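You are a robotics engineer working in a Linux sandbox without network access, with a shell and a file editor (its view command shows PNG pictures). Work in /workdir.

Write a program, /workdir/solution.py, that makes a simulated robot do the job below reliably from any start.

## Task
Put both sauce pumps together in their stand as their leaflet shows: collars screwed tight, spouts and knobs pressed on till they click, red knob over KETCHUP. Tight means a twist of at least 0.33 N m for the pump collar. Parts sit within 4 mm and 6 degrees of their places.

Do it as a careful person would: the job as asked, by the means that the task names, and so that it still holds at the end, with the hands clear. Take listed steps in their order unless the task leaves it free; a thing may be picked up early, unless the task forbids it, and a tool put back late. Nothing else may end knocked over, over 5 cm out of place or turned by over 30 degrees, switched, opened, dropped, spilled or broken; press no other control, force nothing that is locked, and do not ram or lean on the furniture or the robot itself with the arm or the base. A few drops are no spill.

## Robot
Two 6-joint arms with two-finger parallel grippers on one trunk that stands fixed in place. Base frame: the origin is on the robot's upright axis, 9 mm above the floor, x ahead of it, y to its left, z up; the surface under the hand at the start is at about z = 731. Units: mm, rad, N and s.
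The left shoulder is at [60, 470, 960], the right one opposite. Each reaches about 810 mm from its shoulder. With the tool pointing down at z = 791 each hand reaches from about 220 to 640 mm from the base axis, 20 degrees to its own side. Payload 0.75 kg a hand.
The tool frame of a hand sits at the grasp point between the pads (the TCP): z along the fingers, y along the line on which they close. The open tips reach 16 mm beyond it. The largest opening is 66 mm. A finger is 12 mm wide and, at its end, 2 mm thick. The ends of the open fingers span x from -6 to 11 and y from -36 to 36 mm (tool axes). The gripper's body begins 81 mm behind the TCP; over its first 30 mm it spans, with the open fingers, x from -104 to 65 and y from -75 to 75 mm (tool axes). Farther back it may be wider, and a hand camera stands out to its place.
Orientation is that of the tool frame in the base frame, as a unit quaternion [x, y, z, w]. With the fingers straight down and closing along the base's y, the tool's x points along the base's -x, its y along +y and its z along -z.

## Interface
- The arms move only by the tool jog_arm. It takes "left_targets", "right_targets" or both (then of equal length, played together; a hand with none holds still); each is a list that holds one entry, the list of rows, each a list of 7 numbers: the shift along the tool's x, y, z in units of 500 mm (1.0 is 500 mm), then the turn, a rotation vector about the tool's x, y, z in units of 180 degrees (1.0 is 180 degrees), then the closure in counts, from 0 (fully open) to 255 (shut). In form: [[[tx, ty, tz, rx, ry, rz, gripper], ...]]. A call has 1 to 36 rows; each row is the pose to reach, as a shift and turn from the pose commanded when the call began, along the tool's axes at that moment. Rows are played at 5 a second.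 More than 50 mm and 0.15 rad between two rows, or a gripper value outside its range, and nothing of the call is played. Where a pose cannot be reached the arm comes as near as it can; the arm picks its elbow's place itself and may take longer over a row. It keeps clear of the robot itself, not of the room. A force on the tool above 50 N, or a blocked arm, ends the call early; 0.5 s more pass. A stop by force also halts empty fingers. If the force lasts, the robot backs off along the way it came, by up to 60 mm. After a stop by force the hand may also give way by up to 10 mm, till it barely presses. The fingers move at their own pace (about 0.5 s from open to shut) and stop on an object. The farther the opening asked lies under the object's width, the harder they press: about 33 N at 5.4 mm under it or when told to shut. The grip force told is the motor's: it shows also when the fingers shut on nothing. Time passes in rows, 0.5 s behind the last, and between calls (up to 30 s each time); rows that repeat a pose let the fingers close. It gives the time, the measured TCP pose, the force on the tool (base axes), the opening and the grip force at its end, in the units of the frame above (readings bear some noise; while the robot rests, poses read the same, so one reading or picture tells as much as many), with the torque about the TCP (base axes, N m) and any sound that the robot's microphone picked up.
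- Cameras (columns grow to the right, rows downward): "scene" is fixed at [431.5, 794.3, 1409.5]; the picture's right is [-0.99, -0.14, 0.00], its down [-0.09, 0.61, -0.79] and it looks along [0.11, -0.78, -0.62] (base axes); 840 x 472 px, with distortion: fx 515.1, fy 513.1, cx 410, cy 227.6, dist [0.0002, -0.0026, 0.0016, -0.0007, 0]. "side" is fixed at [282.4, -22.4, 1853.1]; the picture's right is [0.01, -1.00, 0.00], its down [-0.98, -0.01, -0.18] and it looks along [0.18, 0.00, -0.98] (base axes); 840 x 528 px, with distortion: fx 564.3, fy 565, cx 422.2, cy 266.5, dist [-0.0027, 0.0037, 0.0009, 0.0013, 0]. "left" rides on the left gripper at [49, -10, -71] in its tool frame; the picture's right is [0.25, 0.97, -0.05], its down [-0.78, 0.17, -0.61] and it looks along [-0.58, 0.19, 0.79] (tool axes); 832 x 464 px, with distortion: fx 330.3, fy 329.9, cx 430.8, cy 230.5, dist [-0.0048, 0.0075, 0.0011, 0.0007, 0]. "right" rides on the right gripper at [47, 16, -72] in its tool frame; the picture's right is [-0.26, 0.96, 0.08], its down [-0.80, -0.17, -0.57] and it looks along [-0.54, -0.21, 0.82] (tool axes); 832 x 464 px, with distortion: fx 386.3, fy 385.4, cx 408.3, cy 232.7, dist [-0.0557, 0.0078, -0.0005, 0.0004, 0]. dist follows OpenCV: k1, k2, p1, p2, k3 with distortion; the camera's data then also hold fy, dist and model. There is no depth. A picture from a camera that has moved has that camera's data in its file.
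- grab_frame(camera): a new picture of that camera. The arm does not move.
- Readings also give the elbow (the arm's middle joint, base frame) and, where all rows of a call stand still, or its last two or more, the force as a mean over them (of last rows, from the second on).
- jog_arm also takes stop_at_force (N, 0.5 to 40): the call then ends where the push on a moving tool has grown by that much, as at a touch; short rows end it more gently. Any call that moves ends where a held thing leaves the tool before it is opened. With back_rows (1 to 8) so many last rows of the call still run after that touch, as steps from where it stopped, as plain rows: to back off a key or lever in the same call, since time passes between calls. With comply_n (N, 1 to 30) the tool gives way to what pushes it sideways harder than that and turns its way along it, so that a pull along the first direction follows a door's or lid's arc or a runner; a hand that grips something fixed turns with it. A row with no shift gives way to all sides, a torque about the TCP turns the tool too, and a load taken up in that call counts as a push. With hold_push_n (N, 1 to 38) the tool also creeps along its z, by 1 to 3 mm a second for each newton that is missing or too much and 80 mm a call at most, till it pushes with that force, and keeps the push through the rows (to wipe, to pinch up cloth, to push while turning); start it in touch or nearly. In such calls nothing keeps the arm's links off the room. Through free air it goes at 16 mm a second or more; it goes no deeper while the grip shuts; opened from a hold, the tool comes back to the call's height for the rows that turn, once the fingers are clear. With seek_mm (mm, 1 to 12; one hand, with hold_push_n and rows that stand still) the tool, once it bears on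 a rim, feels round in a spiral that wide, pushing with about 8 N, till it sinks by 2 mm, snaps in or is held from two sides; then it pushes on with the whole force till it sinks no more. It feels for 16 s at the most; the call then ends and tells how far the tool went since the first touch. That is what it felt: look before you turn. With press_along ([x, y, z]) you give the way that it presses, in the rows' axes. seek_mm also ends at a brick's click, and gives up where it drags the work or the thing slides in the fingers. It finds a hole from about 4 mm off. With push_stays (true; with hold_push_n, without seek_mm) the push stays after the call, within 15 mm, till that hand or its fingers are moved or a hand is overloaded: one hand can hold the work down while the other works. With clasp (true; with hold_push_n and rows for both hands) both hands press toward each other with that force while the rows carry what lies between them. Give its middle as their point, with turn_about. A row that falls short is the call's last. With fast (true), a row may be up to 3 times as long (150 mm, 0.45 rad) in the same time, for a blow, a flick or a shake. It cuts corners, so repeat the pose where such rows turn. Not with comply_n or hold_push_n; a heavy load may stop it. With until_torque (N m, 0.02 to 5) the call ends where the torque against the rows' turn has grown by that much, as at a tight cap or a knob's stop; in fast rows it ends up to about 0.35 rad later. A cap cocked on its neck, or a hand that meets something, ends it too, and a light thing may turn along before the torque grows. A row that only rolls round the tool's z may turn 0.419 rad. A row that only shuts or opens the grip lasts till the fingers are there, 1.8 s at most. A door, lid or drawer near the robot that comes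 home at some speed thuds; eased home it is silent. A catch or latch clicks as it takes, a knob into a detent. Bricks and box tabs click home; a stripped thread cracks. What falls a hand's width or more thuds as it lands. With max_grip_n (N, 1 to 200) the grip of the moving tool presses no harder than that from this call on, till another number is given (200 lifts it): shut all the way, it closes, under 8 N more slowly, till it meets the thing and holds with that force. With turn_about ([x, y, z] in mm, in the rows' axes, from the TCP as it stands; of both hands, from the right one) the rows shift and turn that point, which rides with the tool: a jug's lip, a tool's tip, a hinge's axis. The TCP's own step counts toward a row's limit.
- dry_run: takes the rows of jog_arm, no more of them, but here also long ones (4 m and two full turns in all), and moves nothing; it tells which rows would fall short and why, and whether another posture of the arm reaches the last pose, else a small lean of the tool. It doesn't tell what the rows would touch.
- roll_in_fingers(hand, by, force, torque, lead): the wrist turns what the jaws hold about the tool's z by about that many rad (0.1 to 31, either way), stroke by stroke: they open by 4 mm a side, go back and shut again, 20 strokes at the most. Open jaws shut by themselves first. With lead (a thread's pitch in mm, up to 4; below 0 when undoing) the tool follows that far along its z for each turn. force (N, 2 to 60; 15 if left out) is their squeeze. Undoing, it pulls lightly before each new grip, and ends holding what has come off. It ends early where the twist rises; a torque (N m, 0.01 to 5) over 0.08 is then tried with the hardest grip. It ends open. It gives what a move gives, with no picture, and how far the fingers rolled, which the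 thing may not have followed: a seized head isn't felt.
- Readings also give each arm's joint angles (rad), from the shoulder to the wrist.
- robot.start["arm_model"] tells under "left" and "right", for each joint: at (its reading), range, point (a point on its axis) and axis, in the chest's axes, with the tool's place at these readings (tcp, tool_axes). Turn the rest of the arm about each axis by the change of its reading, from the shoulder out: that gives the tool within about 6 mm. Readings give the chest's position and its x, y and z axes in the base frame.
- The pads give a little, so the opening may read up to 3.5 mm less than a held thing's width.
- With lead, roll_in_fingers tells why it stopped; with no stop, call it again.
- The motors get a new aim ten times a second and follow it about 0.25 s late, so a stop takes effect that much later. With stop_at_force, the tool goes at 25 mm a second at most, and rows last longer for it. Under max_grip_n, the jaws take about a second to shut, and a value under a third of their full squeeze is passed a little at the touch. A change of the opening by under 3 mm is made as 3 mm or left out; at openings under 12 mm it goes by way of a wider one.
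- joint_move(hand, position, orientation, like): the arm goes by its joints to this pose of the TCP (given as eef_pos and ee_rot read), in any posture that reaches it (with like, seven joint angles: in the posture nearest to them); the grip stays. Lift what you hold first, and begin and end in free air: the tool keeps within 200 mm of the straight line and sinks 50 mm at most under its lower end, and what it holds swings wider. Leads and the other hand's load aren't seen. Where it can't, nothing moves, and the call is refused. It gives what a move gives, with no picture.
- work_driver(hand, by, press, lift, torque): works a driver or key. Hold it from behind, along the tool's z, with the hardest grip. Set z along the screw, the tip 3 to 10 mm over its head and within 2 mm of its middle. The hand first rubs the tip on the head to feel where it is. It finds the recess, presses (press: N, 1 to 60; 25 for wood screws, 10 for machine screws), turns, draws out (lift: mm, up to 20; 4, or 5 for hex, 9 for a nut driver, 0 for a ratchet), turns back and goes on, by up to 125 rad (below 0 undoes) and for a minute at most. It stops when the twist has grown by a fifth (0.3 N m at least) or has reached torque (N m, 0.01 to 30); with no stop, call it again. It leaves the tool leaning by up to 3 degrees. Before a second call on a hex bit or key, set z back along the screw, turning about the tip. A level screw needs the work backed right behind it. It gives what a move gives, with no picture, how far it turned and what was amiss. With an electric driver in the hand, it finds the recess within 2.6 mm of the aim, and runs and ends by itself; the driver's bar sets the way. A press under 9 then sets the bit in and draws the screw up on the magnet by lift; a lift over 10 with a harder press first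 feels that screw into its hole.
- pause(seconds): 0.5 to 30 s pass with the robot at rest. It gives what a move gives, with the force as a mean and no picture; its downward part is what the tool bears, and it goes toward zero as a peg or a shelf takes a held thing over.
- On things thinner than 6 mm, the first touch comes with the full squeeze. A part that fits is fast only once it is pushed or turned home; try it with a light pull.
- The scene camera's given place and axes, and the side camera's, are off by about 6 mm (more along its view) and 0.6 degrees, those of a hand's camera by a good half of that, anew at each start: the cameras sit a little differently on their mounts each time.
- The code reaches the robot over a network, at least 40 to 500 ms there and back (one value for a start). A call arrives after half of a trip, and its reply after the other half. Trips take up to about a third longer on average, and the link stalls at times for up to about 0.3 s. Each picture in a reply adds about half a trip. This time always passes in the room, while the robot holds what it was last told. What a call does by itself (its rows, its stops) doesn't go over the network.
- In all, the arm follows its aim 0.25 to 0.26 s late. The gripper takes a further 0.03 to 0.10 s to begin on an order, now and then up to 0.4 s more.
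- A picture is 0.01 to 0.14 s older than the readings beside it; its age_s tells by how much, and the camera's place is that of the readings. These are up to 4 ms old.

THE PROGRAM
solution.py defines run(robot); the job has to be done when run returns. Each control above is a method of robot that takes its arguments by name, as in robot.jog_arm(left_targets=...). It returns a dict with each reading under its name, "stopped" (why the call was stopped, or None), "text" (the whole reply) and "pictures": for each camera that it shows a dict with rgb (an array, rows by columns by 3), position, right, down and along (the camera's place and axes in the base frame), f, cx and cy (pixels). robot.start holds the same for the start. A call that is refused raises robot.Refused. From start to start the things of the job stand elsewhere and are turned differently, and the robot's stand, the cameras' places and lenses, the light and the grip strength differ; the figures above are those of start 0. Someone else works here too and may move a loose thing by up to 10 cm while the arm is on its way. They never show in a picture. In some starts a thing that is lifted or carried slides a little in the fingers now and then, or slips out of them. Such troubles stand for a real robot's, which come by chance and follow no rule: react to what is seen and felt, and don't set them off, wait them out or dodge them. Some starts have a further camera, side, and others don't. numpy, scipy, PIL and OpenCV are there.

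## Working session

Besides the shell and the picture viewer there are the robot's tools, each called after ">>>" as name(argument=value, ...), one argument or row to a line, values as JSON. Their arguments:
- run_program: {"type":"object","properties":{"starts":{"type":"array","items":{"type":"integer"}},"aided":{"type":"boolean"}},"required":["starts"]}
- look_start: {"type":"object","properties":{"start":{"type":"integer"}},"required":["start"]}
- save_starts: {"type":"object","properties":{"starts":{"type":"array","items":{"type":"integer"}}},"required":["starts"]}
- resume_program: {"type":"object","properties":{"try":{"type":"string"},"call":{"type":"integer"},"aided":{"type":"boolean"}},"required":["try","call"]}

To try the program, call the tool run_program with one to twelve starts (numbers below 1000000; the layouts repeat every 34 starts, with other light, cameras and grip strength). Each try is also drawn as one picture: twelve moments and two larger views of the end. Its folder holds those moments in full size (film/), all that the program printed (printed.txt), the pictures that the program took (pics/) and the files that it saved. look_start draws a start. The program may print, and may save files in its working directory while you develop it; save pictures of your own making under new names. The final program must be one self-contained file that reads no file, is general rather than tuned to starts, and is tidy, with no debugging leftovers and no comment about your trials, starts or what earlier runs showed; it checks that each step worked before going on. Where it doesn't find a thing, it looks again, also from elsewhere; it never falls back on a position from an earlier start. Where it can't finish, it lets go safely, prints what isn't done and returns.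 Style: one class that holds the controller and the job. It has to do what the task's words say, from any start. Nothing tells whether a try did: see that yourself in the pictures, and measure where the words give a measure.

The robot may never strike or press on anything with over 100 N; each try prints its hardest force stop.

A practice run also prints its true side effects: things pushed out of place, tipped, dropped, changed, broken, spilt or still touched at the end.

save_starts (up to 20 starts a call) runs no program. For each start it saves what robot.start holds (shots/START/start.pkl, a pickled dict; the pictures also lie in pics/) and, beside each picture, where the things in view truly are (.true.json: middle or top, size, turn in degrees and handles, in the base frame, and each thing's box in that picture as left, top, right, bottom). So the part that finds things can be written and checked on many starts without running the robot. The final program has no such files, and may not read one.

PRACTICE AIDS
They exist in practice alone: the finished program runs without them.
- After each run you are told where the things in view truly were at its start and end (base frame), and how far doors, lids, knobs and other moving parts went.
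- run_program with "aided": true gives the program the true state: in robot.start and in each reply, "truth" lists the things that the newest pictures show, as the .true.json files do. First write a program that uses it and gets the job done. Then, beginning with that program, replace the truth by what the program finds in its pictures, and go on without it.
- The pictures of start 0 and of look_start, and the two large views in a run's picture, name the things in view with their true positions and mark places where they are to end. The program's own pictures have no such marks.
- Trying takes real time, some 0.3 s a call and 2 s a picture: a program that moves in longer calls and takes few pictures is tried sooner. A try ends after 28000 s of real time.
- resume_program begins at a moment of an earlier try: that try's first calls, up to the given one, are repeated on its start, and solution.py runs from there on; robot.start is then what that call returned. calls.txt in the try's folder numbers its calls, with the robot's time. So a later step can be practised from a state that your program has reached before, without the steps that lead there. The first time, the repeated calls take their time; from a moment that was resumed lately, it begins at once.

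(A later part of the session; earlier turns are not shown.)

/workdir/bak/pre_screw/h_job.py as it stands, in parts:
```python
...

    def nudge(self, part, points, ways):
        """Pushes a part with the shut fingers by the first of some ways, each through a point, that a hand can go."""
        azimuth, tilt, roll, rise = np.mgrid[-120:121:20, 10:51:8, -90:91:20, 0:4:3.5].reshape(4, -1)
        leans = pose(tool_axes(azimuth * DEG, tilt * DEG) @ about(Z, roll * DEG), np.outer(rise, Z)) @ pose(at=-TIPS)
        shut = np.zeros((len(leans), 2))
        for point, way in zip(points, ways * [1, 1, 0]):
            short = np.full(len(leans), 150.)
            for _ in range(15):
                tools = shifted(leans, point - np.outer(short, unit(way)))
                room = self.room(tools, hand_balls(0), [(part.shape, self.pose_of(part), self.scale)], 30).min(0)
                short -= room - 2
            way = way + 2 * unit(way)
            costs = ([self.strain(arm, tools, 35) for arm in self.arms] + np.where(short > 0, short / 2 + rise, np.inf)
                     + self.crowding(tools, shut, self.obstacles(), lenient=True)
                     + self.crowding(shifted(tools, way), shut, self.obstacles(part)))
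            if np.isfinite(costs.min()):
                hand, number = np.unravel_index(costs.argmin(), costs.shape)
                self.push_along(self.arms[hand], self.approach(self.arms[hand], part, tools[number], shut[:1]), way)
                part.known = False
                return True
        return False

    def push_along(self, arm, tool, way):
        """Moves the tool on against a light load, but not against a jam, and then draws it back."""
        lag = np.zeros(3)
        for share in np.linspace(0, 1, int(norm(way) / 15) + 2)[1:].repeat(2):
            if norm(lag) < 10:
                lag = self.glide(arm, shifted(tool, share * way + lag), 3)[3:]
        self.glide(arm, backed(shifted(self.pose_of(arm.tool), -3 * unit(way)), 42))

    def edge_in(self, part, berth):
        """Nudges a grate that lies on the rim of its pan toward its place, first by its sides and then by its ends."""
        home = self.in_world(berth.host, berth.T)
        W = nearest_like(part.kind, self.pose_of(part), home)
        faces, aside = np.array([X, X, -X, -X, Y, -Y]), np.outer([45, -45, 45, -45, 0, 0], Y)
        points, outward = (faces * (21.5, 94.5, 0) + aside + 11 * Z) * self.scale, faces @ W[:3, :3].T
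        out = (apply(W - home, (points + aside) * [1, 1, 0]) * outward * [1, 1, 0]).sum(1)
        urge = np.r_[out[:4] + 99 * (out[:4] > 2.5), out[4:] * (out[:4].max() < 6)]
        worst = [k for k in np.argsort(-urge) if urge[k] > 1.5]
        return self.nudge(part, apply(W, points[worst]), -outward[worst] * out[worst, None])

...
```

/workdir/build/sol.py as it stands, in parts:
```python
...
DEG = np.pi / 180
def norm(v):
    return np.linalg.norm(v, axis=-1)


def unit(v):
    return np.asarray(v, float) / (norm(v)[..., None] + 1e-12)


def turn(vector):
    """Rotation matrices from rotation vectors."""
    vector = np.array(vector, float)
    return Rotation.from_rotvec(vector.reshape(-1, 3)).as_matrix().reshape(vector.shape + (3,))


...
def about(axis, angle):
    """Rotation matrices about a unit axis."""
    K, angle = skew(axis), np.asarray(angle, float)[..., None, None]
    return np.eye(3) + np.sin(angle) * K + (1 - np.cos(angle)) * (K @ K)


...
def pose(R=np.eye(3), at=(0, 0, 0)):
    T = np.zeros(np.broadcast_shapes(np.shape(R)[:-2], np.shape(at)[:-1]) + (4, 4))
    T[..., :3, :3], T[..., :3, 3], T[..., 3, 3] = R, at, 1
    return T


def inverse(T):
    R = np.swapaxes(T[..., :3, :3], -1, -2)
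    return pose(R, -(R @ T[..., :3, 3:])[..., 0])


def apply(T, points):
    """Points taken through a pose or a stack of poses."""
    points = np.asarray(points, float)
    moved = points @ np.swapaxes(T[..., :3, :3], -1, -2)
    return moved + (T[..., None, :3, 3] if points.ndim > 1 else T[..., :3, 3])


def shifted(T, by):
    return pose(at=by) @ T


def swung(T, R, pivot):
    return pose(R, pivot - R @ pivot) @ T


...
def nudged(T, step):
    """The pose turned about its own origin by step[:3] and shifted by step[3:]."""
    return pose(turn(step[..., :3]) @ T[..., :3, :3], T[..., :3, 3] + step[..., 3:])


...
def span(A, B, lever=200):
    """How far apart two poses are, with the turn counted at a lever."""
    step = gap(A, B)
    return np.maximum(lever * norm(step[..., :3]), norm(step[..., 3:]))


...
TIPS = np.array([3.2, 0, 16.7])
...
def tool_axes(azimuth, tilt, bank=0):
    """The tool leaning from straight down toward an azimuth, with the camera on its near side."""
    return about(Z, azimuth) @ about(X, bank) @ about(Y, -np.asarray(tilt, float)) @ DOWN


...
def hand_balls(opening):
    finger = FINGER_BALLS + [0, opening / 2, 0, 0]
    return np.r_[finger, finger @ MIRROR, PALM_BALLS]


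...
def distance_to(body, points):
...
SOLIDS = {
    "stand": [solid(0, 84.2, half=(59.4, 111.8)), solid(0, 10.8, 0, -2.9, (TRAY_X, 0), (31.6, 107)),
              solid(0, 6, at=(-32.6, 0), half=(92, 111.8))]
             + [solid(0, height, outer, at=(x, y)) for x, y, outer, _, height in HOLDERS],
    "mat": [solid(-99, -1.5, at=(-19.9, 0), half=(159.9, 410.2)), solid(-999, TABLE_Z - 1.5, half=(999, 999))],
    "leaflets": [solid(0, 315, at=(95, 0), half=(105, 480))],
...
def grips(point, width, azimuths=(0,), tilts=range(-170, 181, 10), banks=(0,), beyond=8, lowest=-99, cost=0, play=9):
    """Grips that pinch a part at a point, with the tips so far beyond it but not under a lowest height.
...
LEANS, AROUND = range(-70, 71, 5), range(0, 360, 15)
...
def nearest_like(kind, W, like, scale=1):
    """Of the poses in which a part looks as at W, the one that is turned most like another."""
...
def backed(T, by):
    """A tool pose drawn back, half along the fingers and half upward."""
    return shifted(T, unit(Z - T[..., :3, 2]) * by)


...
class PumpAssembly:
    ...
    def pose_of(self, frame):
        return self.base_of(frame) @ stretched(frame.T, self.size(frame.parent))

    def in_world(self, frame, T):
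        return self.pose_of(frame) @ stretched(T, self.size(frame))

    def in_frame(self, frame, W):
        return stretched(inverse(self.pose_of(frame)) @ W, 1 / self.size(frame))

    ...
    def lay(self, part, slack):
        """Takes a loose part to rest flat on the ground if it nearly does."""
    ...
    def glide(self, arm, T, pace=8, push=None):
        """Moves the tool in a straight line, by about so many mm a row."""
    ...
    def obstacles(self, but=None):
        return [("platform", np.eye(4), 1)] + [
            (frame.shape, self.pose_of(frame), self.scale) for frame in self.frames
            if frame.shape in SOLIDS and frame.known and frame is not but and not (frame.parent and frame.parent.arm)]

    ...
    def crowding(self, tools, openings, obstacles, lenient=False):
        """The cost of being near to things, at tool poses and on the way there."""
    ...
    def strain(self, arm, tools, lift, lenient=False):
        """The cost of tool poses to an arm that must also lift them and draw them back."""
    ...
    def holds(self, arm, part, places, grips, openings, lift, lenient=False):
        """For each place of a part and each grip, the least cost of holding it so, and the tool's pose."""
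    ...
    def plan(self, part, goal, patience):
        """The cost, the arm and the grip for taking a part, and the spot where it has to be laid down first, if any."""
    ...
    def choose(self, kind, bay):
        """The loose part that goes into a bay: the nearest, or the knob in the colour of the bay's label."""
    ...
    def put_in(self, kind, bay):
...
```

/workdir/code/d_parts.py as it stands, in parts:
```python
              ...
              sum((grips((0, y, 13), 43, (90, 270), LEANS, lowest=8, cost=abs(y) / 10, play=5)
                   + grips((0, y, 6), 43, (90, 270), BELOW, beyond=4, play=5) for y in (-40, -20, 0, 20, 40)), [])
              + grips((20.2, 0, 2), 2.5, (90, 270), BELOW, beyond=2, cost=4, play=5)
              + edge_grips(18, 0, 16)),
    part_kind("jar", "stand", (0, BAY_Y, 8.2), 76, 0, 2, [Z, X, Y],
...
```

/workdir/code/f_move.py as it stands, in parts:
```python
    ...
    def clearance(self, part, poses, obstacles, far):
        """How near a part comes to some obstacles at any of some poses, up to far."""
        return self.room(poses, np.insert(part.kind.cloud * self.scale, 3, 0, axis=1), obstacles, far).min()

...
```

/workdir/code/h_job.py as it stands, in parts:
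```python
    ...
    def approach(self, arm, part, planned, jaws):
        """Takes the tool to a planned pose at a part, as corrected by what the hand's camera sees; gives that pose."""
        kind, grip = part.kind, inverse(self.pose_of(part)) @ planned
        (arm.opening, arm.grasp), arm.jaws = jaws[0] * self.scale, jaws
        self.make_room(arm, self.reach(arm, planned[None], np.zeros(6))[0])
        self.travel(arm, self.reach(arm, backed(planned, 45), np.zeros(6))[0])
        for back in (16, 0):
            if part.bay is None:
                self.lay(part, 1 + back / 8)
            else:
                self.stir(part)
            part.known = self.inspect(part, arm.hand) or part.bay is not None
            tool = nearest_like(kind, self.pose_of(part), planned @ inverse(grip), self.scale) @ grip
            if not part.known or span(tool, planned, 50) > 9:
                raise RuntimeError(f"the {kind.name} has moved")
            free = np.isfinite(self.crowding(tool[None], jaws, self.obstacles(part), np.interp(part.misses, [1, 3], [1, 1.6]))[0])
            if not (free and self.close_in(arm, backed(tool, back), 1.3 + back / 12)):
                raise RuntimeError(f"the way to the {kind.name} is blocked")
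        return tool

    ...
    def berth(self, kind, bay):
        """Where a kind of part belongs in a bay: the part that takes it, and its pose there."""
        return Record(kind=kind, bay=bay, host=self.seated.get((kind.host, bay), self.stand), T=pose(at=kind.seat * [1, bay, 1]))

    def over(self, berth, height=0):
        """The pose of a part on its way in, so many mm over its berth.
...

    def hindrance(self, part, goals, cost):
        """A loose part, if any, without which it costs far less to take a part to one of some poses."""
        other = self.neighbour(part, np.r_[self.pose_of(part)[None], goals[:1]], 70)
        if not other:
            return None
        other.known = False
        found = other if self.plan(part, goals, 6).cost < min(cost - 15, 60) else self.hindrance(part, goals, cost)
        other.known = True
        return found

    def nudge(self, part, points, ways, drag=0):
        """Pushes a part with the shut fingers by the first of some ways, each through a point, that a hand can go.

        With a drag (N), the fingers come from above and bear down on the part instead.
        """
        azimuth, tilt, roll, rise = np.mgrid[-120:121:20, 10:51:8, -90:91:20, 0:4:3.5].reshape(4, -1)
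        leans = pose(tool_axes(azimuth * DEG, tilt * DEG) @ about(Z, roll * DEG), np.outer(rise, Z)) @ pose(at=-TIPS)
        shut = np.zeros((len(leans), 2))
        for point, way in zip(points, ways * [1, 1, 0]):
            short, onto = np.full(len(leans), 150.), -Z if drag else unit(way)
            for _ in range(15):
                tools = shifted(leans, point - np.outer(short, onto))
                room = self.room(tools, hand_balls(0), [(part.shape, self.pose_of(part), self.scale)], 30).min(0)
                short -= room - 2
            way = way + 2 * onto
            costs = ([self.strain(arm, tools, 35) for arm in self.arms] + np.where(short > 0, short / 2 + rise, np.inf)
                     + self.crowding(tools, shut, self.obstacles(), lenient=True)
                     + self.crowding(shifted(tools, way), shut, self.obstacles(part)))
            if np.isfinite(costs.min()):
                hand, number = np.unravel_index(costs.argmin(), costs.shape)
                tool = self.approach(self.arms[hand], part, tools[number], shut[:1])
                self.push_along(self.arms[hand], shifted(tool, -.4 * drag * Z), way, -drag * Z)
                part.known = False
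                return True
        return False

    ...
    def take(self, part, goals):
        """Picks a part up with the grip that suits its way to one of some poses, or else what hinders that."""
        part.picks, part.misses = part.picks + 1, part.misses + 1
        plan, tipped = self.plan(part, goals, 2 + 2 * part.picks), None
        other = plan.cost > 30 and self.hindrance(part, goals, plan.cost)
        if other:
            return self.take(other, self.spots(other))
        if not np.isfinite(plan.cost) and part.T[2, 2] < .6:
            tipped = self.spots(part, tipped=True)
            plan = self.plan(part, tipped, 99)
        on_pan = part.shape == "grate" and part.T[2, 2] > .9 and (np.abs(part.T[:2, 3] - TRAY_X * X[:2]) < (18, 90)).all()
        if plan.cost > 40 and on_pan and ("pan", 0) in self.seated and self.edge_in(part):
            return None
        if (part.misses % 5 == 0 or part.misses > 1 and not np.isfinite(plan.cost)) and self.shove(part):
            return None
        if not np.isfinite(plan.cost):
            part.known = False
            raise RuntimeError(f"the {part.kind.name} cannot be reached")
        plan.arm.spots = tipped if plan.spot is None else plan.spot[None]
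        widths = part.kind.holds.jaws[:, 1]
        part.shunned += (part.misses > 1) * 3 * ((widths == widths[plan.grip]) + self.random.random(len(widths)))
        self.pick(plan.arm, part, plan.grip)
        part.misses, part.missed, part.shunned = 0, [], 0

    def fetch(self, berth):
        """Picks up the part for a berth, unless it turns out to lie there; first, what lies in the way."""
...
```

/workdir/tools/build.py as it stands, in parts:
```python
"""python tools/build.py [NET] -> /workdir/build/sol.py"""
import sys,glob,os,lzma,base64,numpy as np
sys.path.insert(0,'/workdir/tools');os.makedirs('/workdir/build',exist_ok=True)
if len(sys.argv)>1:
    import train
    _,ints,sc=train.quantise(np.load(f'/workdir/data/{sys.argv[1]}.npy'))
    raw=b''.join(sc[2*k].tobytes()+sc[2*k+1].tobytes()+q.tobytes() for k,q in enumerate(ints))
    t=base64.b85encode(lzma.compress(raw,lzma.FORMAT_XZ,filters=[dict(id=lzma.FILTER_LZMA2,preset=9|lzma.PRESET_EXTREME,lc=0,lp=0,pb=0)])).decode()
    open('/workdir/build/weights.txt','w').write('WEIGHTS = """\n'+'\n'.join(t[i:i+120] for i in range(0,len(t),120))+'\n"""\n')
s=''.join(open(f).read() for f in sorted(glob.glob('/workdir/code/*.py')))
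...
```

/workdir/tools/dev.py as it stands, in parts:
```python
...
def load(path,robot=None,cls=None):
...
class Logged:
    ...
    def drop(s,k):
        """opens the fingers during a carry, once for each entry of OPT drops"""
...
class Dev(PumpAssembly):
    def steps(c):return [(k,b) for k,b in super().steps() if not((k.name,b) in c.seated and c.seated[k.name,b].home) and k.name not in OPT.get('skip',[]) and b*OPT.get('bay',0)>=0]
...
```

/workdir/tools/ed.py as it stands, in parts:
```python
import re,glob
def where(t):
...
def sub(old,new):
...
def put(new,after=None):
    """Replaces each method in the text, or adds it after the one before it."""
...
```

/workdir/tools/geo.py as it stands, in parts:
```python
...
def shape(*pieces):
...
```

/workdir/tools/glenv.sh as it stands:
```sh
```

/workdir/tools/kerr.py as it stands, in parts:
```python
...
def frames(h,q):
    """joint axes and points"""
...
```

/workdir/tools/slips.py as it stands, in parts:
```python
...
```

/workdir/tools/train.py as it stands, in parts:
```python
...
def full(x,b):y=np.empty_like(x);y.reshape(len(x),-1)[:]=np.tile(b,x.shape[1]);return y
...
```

View /workdir/v/a.png

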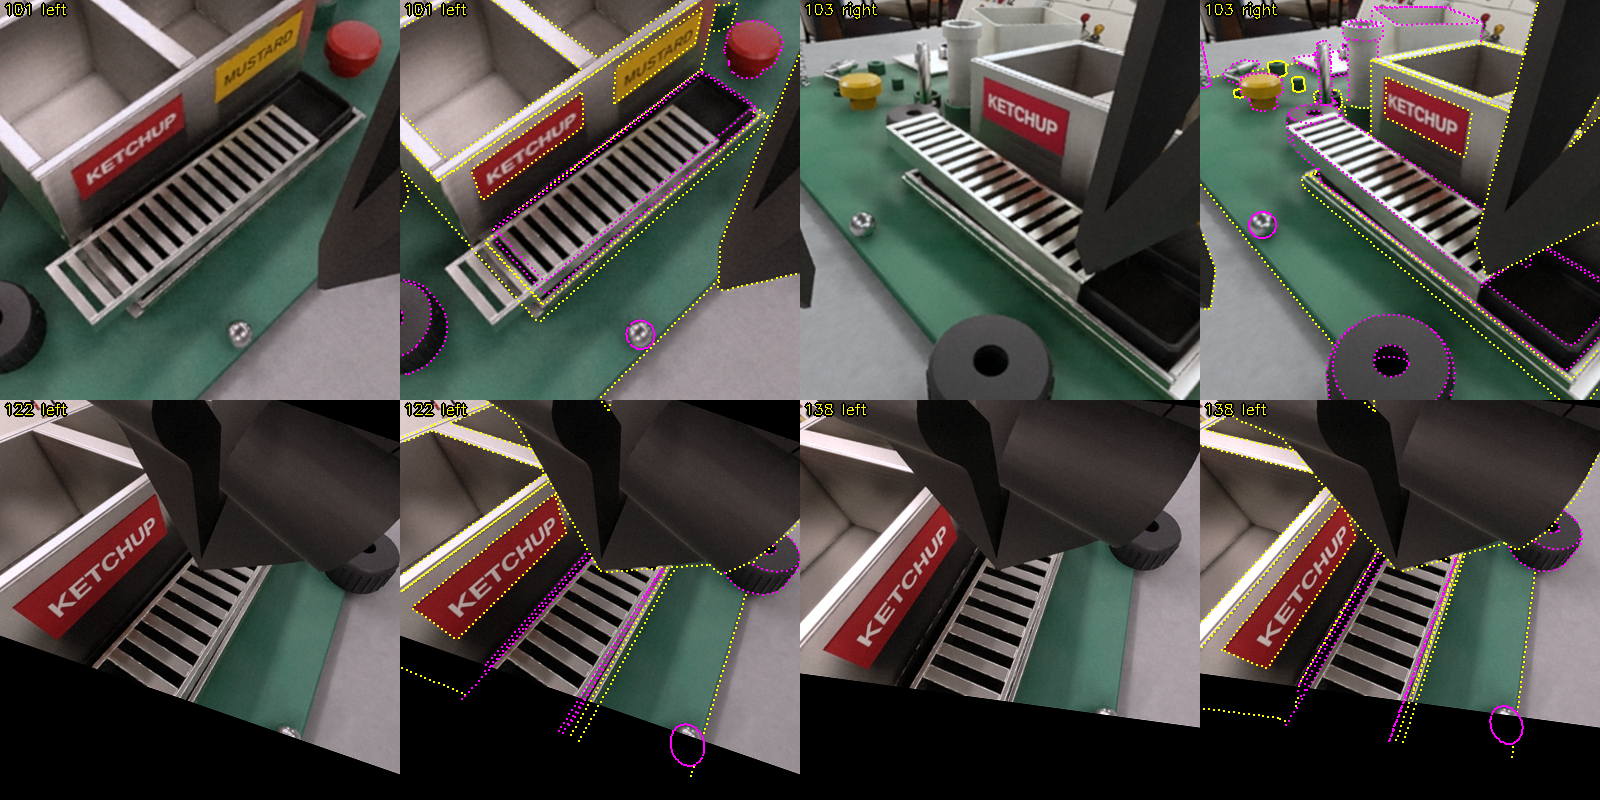

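```bash
cd /workdir && . tools/env.sh; cat > /tmp/e2.py <<'E'
from ed import *
drop('nudge');drop('push_along');drop('edge_in')
put('''    def nudge(self, part, points, ways):
        """Pushes a part with the shut fingers by the first of some ways, each through a point, that a hand can go."""
        azimuth, tilt, roll, rise = np.mgrid[-120:121:20, 10:51:8, -90:91:20, 0:4:3.5].reshape(4, -1)
        leans = pose(tool_axes(azimuth * DEG, tilt * DEG) @ about(Z, roll * DEG), np.outer(rise, Z)) @ pose(at=-TIPS)
        shut = np.zeros((len(leans), 2))
        for point, way in zip(points, ways * [1, 1, 0]):
            short = np.full(len(leans), 150.)
            for _ in range(15):
                tools = shifted(leans, point - np.outer(short, unit(way)))
                room = self.room(tools, hand_balls(0), [(part.shape, self.pose_of(part), self.scale)], 30).min(0)
                short -= room - 2
            way = way + 2 * unit(way)
            costs = ([self.strain(arm, tools, 35) for arm in self.arms] + np.where(short > 0, short / 2 + rise, np.inf)
                     + self.crowding(tools, shut, self.obstacles(), lenient=True)
                     + self.crowding(shifted(tools, way), shut, self.obstacles(part)))
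            if np.isfinite(costs.min()):
                hand, number = np.unravel_index(costs.argmin(), costs.shape)
                self.push_along(self.arms[hand], self.approach(self.arms[hand], part, tools[number], shut[:1]), way)
                part.known = False
                return True
        return False

    def push_along(self, arm, tool, way):
        """Moves the tool on against a light load, but not against a jam, and then draws it back."""
        lag = np.zeros(3)
        for share in np.linspace(0, 1, int(norm(way) / 15) + 2)[1:].repeat(2):
            if norm(lag) < 10:
                lag = self.glide(arm, shifted(tool, share * way + lag), 3)[3:]
        self.glide(arm, backed(shifted(self.pose_of(arm.tool), -3 * unit(way)), 42))

    def edge_in(self, part):
        """Nudges a grate that lies on the rim of its pan toward its place, first by its sides and then by its ends.

        If it is hooked over a wall, or if that has not helped, it is pushed out lengthwise so that a hand can take its end.
        """
        home = self.in_world(self.seated["pan", 0], pose(at=part.kind.seat))
        W = nearest_like(part.kind, self.pose_of(part), home)
        faces, aside = np.array([X, X, -X, -X, Y, -Y]), np.outer([45, -45, 45, -45, 0, 0], Y)
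        points, outward = (faces * (21.5, 94.5, 0) + aside + 11 * Z) * self.scale, faces @ W[:3, :3].T
        out = (apply(W - home, (points + aside) * [1, 1, 0]) * outward * [1, 1, 0]).sum(1)
        urge = np.r_[out[:4] + 99 * (out[:4] > 2.5), out[4:] * (out[:4].max() < 6)]
        if part.misses > 5 or abs(out[:2].mean()) > 5:
            out[4:] += 40
            urge = np.r_[0, 0, 0, 0, 99 - out[4:]] * (out > 5)
        worst = [k for k in np.argsort(-urge) if urge[k] > 1.5]
        return self.nudge(part, apply(W, points[worst]), -outward[worst] * out[worst, None])
''',after='hindrance')
sub('''BELOW, beyond=4, play=5) for y in (-40, -20, 0, 20, 40)), [])
''','''BELOW, beyond=4, play=5) for y in (-40, -20, 0, 20, 40)), [])
              + sum((grips((0, y, 13), 43, (90, 270), LEANS[::2], lowest=6, cost=12, play=5) for y in (-82, 82)), [])
''')
sub('''            if not part.known or span(tool, planned, 50) > 9:
                raise RuntimeError(f"the {kind.name} has moved")
''','''            if not part.known or span(tool, planned, 50) > 9:
                if part.bay is None:
                    self.lay(part, 2)
                    part.known = part.known and part.flat
                raise RuntimeError(f"the {kind.name} has moved")
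''')
E
python /tmp/e2.py && python tools/build.py; cat > /tmp/t2.py <<'E'
from dev import *
from sol import *
np.set_printoptions(precision=1,suppress=True,linewidth=170)
c=load('runs/037_start262/state_0117_seek.pkl')
p=c.frames[24];p.known=True;k=p.kind;b=c.berth(k,0)
for off in ([3,-4,0,-6.5,41,5],[3,-4,0,-6.5,20,5],[3,-4,0,-6.5,8,5],[3,0,0,0,20,5.5],[3,0,0,0,4,5.5],[-3,0,0,0,-20,5.5],[-4,0,0,0,-45,7],[3,4,0,6.5,30,5],[0,0,5,-4,10,10.7],[0,-4,0,-6.5,0,2]):
    p.T=c.in_frame(c.mat,c.in_world(b.host,nudged(b.T,np.array(off)*([DEG]*3+[1]*3))));o=[]
    for p.misses in (1,2,3):
        pl=c.plan(p,c.over(b,k.drop)[None],6);o.append(f"{pl.cost:.1f} {pl.arm.hand} y{k.holds.tips[pl.grip][1,3]:.0f} {pl.spot is None}")
    print(off,o)
E
python /tmp/t2.py
```

```text
2296 lines 686454 bytes
[3, -4, 0, -6.5, 41, 5] ['22.0 left y-78 True', '22.0 left y-78 True', '22.0 left y-78 True']
[3, -4, 0, -6.5, 20, 5] ['inf left y-48 True', 'inf left y-48 True', 'inf left y-48 True']
[3, -4, 0, -6.5, 8, 5] ['inf left y-48 True', 'inf left y-48 True', 'inf left y-48 True']
[3, 0, 0, 0, 20, 5.5] ['inf left y-48 True', 'inf left y-48 True', 'inf left y-48 True']
[3, 0, 0, 0, 4, 5.5] ['inf left y-48 True', 'inf left y-48 True', 'inf left y-48 True']
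[-3, 0, 0, 0, -20, 5.5] ['inf left y-48 True', 'inf left y-48 True', 'inf left y-48 True']
[-4, 0, 0, 0, -45, 7] ['28.7 right y-77 True', '28.7 right y-77 True', '28.7 right y-77 True']
[3, 4, 0, 6.5, 30, 5] ['inf left y-48 True', 'inf left y-48 True', 'inf left y-48 True']
[0, 0, 5, -4, 10, 10.7] ['inf left y-48 True', 'inf left y-48 True', 'inf left y-48 True']
[0, -4, 0, -6.5, 0, 2] ['inf left y-48 True', 'inf left y-48 True', 'inf left y-48 True']
```

```bash
cd /workdir && . tools/env.sh; cat > /tmp/e3.py <<'E'
from ed import *
sub('''            out[4:] += 40
            urge = np.r_[0, 0, 0, 0, 99 - out[4:]] * (out > 5)
''','''            urge, out = np.repeat([0, 9], [4, 2]) * (-38 < out) * (out < 0), out + 50
''')
sub('if plan.cost > 40 and on_pan','if plan.cost > 18 and on_pan')
E
python /tmp/e3.py && python tools/build.py; echo '{"minutes":3,"patience":70,"until":"jar","states":["037_start262/state_0097_seek.pkl"]}' > dev.json; grep -n "dev limit" tools/dev.py | cut -c1-300
```

```text
2295 lines 686451 bytes
65:            if s.n-s.mark>OPT.get('patience',130) or time.time()-s.began>60*OPT.get('minutes',70):raise SystemExit('dev limit')
```

>>> resume_program(
  try="037_start262",
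  call=97,
  aided=true,
)

```text
start 262: the program ran to its end; ended at 243 s after 31 calls; force stops 0; side effects: none; picture: runs/039_start262/film.png
truly, at the start (base frame, mm): drip pan middle [397.0, 225.0, 763.0], turned 96.0 degrees; drip grate middle [415.0, -262.0, 764.0], turned -95.0 degrees; pump barrel middle [526.0, 156.0, 802.0], turned -121.0 degrees; valve ball middle [389.0, 46.0, 764.0], turned 23.0 degrees; pump spring middle [427.0, 350.0, 780.0], turned 156.0 degrees; pump plunger middle [509.0, 197.0, 792.0], turned 86.0 degrees; sauce jar middle [613.0, 181.0, 801.0], turned -19.0 degrees; pump lid middle [605.0, 341.0, 768.0], turned -86.0 degrees; pump barrel middle [556.0, -180.0, 802.0], turned 9.0 degrees; valve ball middle [551.0, -287.0, 764.0], turned 5.0 degrees; pump spring middle [475.0, -381.0, 780.0], turned -90.0 degrees; pump plunger middle [432.0, -368.0, 792.0], turned 120.0 degrees; sauce jar middle [658.0, -208.0, 801.0], turned 17.0 degrees; pump lid middle [668.0, -344.0, 768.0], turned 160.0 degrees; pump collar middle [474.0, 149.0, 769.0], turned 35.0 degrees; pump spout middle [484.0, 333.0, 763.0], turned -105.0 degrees
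truly, at the end (base frame, mm): drip pan middle [471.0, -20.0, 771.0], turned 95.0 degrees; drip grate middle [469.0, -21.0, 776.0], turned -85.0 degrees; pump barrel middle [526.0, 156.0, 802.0], turned -121.0 degrees; valve ball middle [389.0, 46.0, 764.0], turned 23.0 degrees; pump spring middle [427.0, 350.0, 780.0], turned 156.0 degrees; pump plunger middle [509.0, 197.0, 792.0], turned 86.0 degrees; sauce jar middle [613.0, 181.0, 801.0], turned -19.0 degrees; pump lid middle [605.0, 341.0, 768.0], turned -86.0 degrees; pump barrel middle [556.0, -180.0, 802.0], turned 9.0 degrees; valve ball middle [551.0, -287.0, 764.0], turned 5.0 degrees; pump spring middle [475.0, -381.0, 780.0], turned -90.0 degrees; pump plunger middle [432.0, -368.0, 792.0], turned 120.0 degrees; sauce jar middle [658.0, -208.0, 801.0], turned 17.0 degrees; pump lid middle [668.0, -344.0, 768.0], turned 160.0 degrees; pump collar middle [474.0, 149.0, 769.0], turned 35.0 degrees; pump spout middle [484.0, 333.0, 763.0], turned -105.0 degrees
dev end
calls 128 time 242 cpu 10 seated 2
```

```bash
cd /workdir && . tools/env.sh; ts_ 039_262 97 290 140 | grep -v "look scene\|hop\|park\|rise\|xx [pne]\|recover\|hindr" | head -60
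```

```text
97 real 0.0
97 put_in grate 0
97 seek grate#24
101 look L stand 0.78 pan23:0.44
101 find grate#24 0.60 [459.9 17.4 770.1] tilt 3.9 yaw -175.9
103 look R stand 0.78 gra24:0.70 lid28:0.22 spo32:0.42 plu33:0.57 col35:0.30
103 find grate#24 0.66 [458.9 18. 772.3] tilt 4.5 yaw -175.5
103 pose_in grate [3.2 -4. -0.1 -6.6 41.5 5.2] 0.6595744680851063
103 plan grate#24 arr(1, 4, 4) 6 -> {cost=22.20 arm=left grip=579 spot=None} 
103 edge_in grate#24
103 nudge grate#24 [] []
103 pick L grate#24 579
106 look L stand 0.61 sta1:0.35 pan23:0.17 gra24:0.92
107 glide L [449.1 105.8 815.3] t26 a-80 err [-0.5 -0.1 -0. ] F [-4.8 4.4 1.7] w 51.0
108 look L stand 0.70 sta1:0.52 pan23:0.28 gra24:0.89
109 glide L [450.1 102.4 800. ] t26 a-80 err [-0.4 -0.2 0.9] F [-4.3 4.1 2.2] w 51.0
110 open_to L 0.00 -> 40.6
111 glide L [450.1 102.4 835. ] t26 a-80 err [-1.5 -0.2 -3.4] F [0.1 0. -5.5] w 40.6
112 look L stand 0.55 sta1:0.30 pan23:0.28 gra24:0.90 held [455.8 19.5 800.2] tilt 6.8 yaw -175.5
112 insert L grate#0
116 look L R stand 0.73 gra24:0.53 lid28:0.43 plu33:0.52 held [466.8 -22.3 798.1] tilt 19.2 yaw -175.4
117 glide L [452.1 62.1 809.2] t38 a-57 err [1.1 -0.5 0. ] F [1.3 0.5 0.5] w 40.6
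118 glide L [452.1 62.1 809.2] t38 a-57 err [-0.3 -0. -1.7] F [5.7 -4.1 -5.8] w 40.6
120 look L R stand 0.72 pan23:0.50 gra24:0.51 plu33:0.55 held [466.1 -23.4 786.4] tilt 19.9 yaw -175.4
121 glide L [451.9 62.3 800.1] t38 a-56 err [-0.6 0.8 0.8] F [1.1 -1.1 1.3] w 40.6
123 look L R stand 0.77 gra24:0.68 plu33:0.49 held [466.3 -22.5 780. ] tilt 19.9 yaw -175.1
124 glide L [451.9 62.4 800. ] t38 a-57 err [-0.4 0.1 0.3] F [-3.2 1.7 3.4] w 40.6
125 open_to L 50.97 -> 50.5
126 glide L [437.3 73. 838.8] t39 a-57 err [-0. 0.2 0.4] F [6. -4.3 -3.6] w 50.5
126 check_seat grate#24 L right
128 look L R stand 0.83 gra24:0.96 lid28:0.38 plu33:0.58
128 pose_in grate [-0.3 -1.4 -0.1 -1.2 -0.5 -0.2] 0.963855421686747
128 real 1.3
128 dev end
```

```bash
cd /workdir && . tools/env.sh; for d in runs/030_* runs/037_*; do echo $d $(stat -c %y $d/code.py.txt | cut -c12-16) $(stat -c %y $d/trace.txt | cut -c12-16) $(wc -l < $d/calls.txt); done | column -c 160; grep -h -B3 "!! stopped.*held thing" runs/0[23]*/trace.txt | grep -o "carry [a-z]* arr\|insert [a-z]* [a-z]*#\|open_to" | sort | uniq -c; python tools/slips.py 2>&1 | tail -32 | cut -c1-150
```

```text
      5 carry left arr
      9 carry right arr
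      2 insert left pan#
      3 insert right grate#
      1 insert right lid#
      5 open_to
015_1 [2] | 015_3 [2] | 015_4 [12] | 015_6 [1] 1:pan+6s@60 | 016_18 [14] 5:lid+8s@214 | 016_20 [17] | 016_29 [20] | 016_4 [19] | 017_20 [6] | 018_20 [bash: column: command not found
```

```bash
cd /workdir && . tools/env.sh; for d in runs/030_* runs/037_*; do echo -n "${d:5:3}_${d:14} $(stat -c %y $d/code.py.txt | cut -c12-16) $(stat -c %y $d/trace.txt | cut -c12-16) $(wc -l < $d/calls.txt); "; done; echo; python tools/slips.py 2>&1 | tr '|' '\n' | grep ":" | tr '\n' '|'; echo; sed -n 1,200p tools/mock.py | cut -c1-200 | head -70; ls runs/037_start269/*put_in* | xargs -n1 basename | tr '\n' ' '
```

```text
030_204 08:00 08:54 846; 030_206 08:00 09:02 891; 030_209 08:00 09:01 863; 030_212 08:00 08:15 278; 030_214 07:59 09:11 1114; 030_215 07:59 10:09 1038; 030_218 07:59 09:12 1027; 030_220 08:00 08:58 826; 030_223 08:00 09:05 862; 030_226 08:00 08:58 891; 030_232 07:59 08:58 817; 030_233 08:00 08:55 797; 037_249 15:44 16:37 1021; 037_250 15:43 16:36 931; 037_262 15:43 15:55 272; 037_264 15:43 16:13 672; 037_265 15:43 16:28 934; 037_269 15:43 16:31 910; 037_271 15:44 16:53 1065; 037_297 15:43 16:43 1035; 
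 015_6 [1] 1:pan+6s@60 | 016_18 [14] 5:lid+8s@214 | 020_78 [18] 6:lid+10s@272 | 020_86 [17] 1:pan+32s@85 | 021_69 [10] 1:pan+10s@66 | 021_75 [28] 24:spout+2s@1402 | 021_86 [3] 1:pan+2s@61 2:pan+75s@158 | 026_159 [3] 2:grate+12s@135 | 027_175 [10] 1:pan+11s@80 | 028_182 [26] 10:lid+8s@583 | 028_193 [24] 1:pan+10s@77 3:grate+5s@177 | 029_177 [28] 23:spout+12s@1514 25:spout+2s@1594 | 030_206 [26] 23:spout+2s@1365 | 030_214 [27] 5:lid+8s@270 24:spout+10s@1772 | 030_215 [21] 18:collar+535s@1562 21:collar+170s@2385 | 037_262 [2] 2:grate+8s@115 | 037_264 [18] 4:jar+8s@205 | 037_265 [25] 7:lid+5s@346 | 037_297 [19] 5:lid+2s@256 |
"""python tools/mock.py RUN [P_TROUBLE]: runs the flow without physics or pictures, to catch errors; trace in /tmp/mock_startN"""
import dev,view,sys,random
from dev import *
d=view.folder(sys.argv[1]) if '_' in sys.argv[1] else '_start'+sys.argv[1];p=float((sys.argv[2:]+[0])[0]);w='/tmp/mock_start'+d.split('_start')[1];os.makedirs(w,exist_ok=True);os.chdir(w);OPT['keep']=
class Fake:
    Refused=type('Refused',(Exception,),{});start={};t=0
    def reply(s,k={},**more):
        r=dict(text='',stopped=None,time=s.t)
        for a in c.arms:
            q=s.q[a.hand];T=links(a.shoulder,q)[3];h=a.hand
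            if h+'_targets' in k:
                v=np.array(k[h+'_targets'][0][-1]);A=a.aim@pose(turn(v[3:6]*np.pi),v[:3]*500)
                if norm((A-T)[:3,3])>40:T=A;q=joints(a.shoulder,A,a.q)[0]
            r.update({h+'_eef_pos':T[:3,3],h+'_ee_rot':Rotation.from_matrix(T[:3,:3]).as_quat(),h+'_joint angles':np.insert(q*np.where([1,0,0,1,0,1],-SIDE[h],1),2,0),h+'_gripper_width':a.opening or (a
        return {**r,**more}
    def jog_arm(s,**k):
        n=len(next(v for x,v in k.items() if 'targets' in x)[0]);assert 0<n<37;s.t+=n*.2+.7;return s.reply(k,stopped='blocked' if random.random()<p/4 else None,text='heard: snap'*s.hard)
    def joint_move(s,**k):return s.reply()
    def pause(s,**k):return s.reply()
F=Fake();F.hard=False
class Mock(Dev):
    def pictures(c,*n):F.t+=.7*len(n);return {x:0 for x in n}
    def take_in(c,pictures):
        for x in c.parts:x.fit=None if random.random()>p/3 else 0.
        for x in c.parts:
            if x.kind.name=='collar' and x.bay:x.turned=getattr(x,'turned',0)+1.3;x.T=pose(at=x.kind.seat+max(8-x.turned/2.2,0)*Z)
        return 1
    def onlookers(c,arm,*a):
        r=super().onlookers(arm,*a)
        if len(r)<2:print('alone:'+(arm.held.shape if arm.held else 'push'))
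        return r
    def free_ball(c):
        for b in c.loose('ball'):
            if b.T[0,3]>55 and abs(b.T[1,3])<128:b.T=pose(at=(85,np.copysign(140,b.T[1,3]),0))
        return True
    most=0
    def press(c,arm,home,most):
        c.most=most
        try:super().press(arm,home,most)
        finally:c.most=0
    def screw(c,p):
        if len(sys.argv)>2:return super().screw(p)
        w=c.widest_swing(p);p.home=True;p.T=pose(at=p.kind.seat)
        if w.first-w.last<50*DEG:print('swing',round((w.first-w.last)/DEG))
    def hop(c,arm,q):F.q[arm.hand]=q;return super().hop(arm,q)
    def fit(c,*a):return np.zeros((len(c.frames),2))
    def find(c,part,views,effort=0):
        if part.kind.name in('ball','spring') and part.bay:return 0
        c.hang(part,c.mat,np.zeros(6))
        if not part.known:part.T=first[part.number]
        part.known=True;part.fit=.8;return .8
    def drive(c,arm,path,push=None):
        F.q[arm.hand]=np.array(path[-1])-c.offsets[arm.slot];F.hard=bool(push is not None and c.most>40);return super().drive(arm,path,push)
def scene(n):
    k=view.items_of(f'/workdir/boot/shots_{n}/looks.pkl')[-1]
    c=PumpAssembly(Record(start=pickle.load(open(f'/workdir/shots/{n}/start.pkl','rb'))));st=[f for f in k['frames'] if f[0]=='stand'][0];c.mat.T=pose(about(Z,heading(st[1])),st[1][:3,3]);c.surveyed=T
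    for kind in KINDS.values():
        fs=[f for f in k['frames'] if f[0]==kind.name]
        for i,_ in enumerate(kind.bays):
            part=c.add_part(kind,np.zeros(6));part.known=True;part.red=i;lost+=[kind.name]*(i>=len(fs))
            part.T=stretched(inverse(st[1])@fs[i][1],1/st[2]) if i<len(fs) else pose(at=(-230,len(c.parts)*60%500-250,-10))@kind.rests[0];c.lay(part,1)
    if lost:print('lost',*lost)
    save(c,'s.pkl');return 's.pkl'
R=Logged(F);c=load(sorted(glob.glob(d+'/state_*put_in.pkl'))[0] if '_' in sys.argv[1] else scene(sys.argv[1]),R,Mock);F.q={a.hand:a.q for a in c.arms};first={x.number:x.T for x in c.parts}
c.run();print('calls',R.n,'time',round(F.t))

import re
t=open('trace.txt').read()
print('plans',*[f'{a}:{float(b):.0f}' for a,b in re.findall(r'plan (\w+)#.*cost=(\S+)',t) if float(b)>16],'| picks',t.count(' pick left')+t.count(' pick right'),'hindr',*re.findall(r'hindrance (\w+)',
state_0022_put_in.pkl state_0053_put_in.pkl state_0077_put_in.pkl state_0122_put_in.pkl state_0155_put_in.pkl state_0190_put_in.pkl state_0229_put_in.pkl state_0261_put_in.pkl state_0286_put_in.pkl state_0308_put_in.pkl state_0332_put_in.pkl state_0362_put_in.pkl state_0387_put_in.pkl state_0430_put_in.pkl state_0465_put_in.pkl state_0579_put_in.pkl state_0671_put_in.pkl state_0710_put_in.pkl state_0772_put_in.pkl state_0849_put_in.pkl 
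```

```bash
cd /workdir && . tools/env.sh; cat > tools/audit.py <<'E'
"""python tools/audit.py SEED MINUTES: drops parts at random, settles them and asks whether take() gets them; log in /tmp/audit_SEED.pkl"""
from dev import *
from sol import *
import glob
def settle(c,p,W,n=260):
    k=p.kind;pts=k.cloud*c.scale;com=k.dots.mean(0)*c.scale;gy=np.mean(norm(pts-com)**2)
    th=[(SOLIDS[s],shifted(T,1.5*Z*(s=='ground')),z) for s,T,z in c.obstacles(p) if s!='platform' and (s in('ground','mat','stand','leaflets') or norm((T-W)[:2,3])<k.shape.radius+130)]
    def sd(P):return np.min([distance_to(b,Q)*z for bs,T,z in th for Q in [apply(inverse(T),P)/z] for b in bs],0)
    for _ in range(60):
        d=sd(apply(W,pts)).min()
        if abs(d)<.3:break
        W=shifted(W,-d*Z)
    for i in range(n):
        P=apply(W,pts);m=apply(W,com);d=sd(P);j=d<1.5
        v=np.r_[0,0,0,0,0,-1.2]
        if j.any():
            N=unit((sd((P[j]+.3*np.eye(3)[:,None]).reshape(-1,3)).reshape(3,-1)-d[j]).T);J=np.c_[np.cross(P[j]-m,N),N];Mi=np.r_[1/gy,1/gy,.1/gy,.1,.1,1]
            from scipy.optimize import nnls
            A=J*Mi@J.T+1e-3*np.eye(len(J));Lc=np.linalg.cholesky(A);lam=nnls(Lc.T,np.linalg.solve(Lc,-(J@v+d[j].clip(-.3))),maxiter=2000)[0];v=v+Mi*(J.T@lam)
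        W=shifted(swung(W,turn(v[:3].clip(-.05,.05)),m),v[3:].clip(-1.2,1.2))
        if norm(v*np.r_[[gy**.5]*3,1,1,1])<.01:break
    return W
class Done(Exception):pass
class Audit(PumpAssembly):
    def pick(c,arm,part,n):
        if part is c.wanted:raise Done('via' if arm.spots is not None else 'direct')
        part.known=False;c.log.append('rm:'+part.shape)
    def approach(c,arm,part,planned,jaws):c.focus=part;return planned
    def push_along(c,arm,tool,way):
        p=c.focus;W=c.pose_of(p);c.log.append('push')
        for s in range(int(norm(way)/3)):
            if c.clearance(p,shifted(W,3*unit(way)+2*Z)[None],c.obstacles(p),3)<-.5:break
            W=shifted(W,3*unit(way))
        p.T=c.in_frame(c.mat,settle(c,p,W))
def attempt(c,p,b):
    c.log=[];c.troubled=False;c.choose=lambda b:p
    for i in range(7):
        p.known=True
        if getattr(c,'focus',None) and c.log[-1:]==['push']:c.focus.known=True
        try:
            c.fetch(b)
            if p.bay is not None:return 'seated'
        except Done as e:return str(e)
        except RuntimeError as e:c.log.append('x')
    return 'FAIL'
def scene(f):
    c=load(f,Record(say=lambda *a:0),Audit)
    k,bay=[(k,b) for k,b in c.steps() if (k.name,b) not in c.seated][0];b=c.berth(k,bay)
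    for p in c.parts:p.known=True
    return c,c.choose(b),b
if __name__=='__main__':
    r=np.random.default_rng(int(sys.argv[1]));t0=time.time();out=open(f'/tmp/audit_{sys.argv[1]}.pkl','wb')
    F=[f for n in (249,265,269,271,250) for f in glob.glob(f'/workdir/runs/037_start{n}/state_*put_in.pkl')]
    while time.time()-t0<60*float(sys.argv[2]):
        f=r.choice(F);c,p,b=scene(f)
        if p.shape not in('pan','grate','lid','spout','jar') and r.random()<.6:continue
        W=c.pose_of(p);at=W[:3,3]+(r.random()<.6)*r.random()*(c.over(b)[:3,3]-W[:3,3])+r.normal(0,25,3);at[2]=c.mat.T[2,3]+230
        R=turn(r.normal(0,.2 if r.random()<(.75 if p.shape in('pan','grate','lid','jar') else .3) else 2,3))@W[:3,:3]
        t=time.time()
        try:
            p.T=T=c.in_frame(c.mat,settle(c,p,pose(R,at)));t1=time.time()-t;res=attempt(c,p,b)
        except Exception:traceback.print_exc();continue
        pickle.dump((f,T,p.shape,res,c.log),out);out.flush()
        print(p.shape,res,*c.log,apply(T,p.kind.shape.middle).round(),T[2,:3].round(2),f'{t1:.1f} {time.time()-t:.1f}s',flush=True)
E
timeout 100 python tools/audit.py 0 .3 2>&1 | tail -12; echo '{"minutes":78,"patience":240}' > dev.json
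```

```text
collar via [-54. 151.  13.] [0. 0. 1.] 0.5 1.1s
jar direct [ 63. 190.  56.] [0.2 0.1 1. ] 0.0 0.1s
spring direct [-23.  49. 123.] [-0.8  0.5  0.3] 0.2 0.6s
lid direct [  41. -251.   12.] [ 0.  -0.1  1. ] 0.1 0.2s
lid via [ 30. 132.  74.] [ 0.5  0.5 -0.8] 0.4 12.5s
spout via [ -73. -201.    6.] [0.3 0.7 0.6] 0.4 1.1s
jar FAIL x x push push rm:lid push push [102. 215.  51.] [-1.  0. -0.] 0.4 26.5s
```

```bash
cd /workdir && . tools/env.sh; bgrun /tmp/audit1.log python tools/audit.py 1 55
```

```text
(no output)
```

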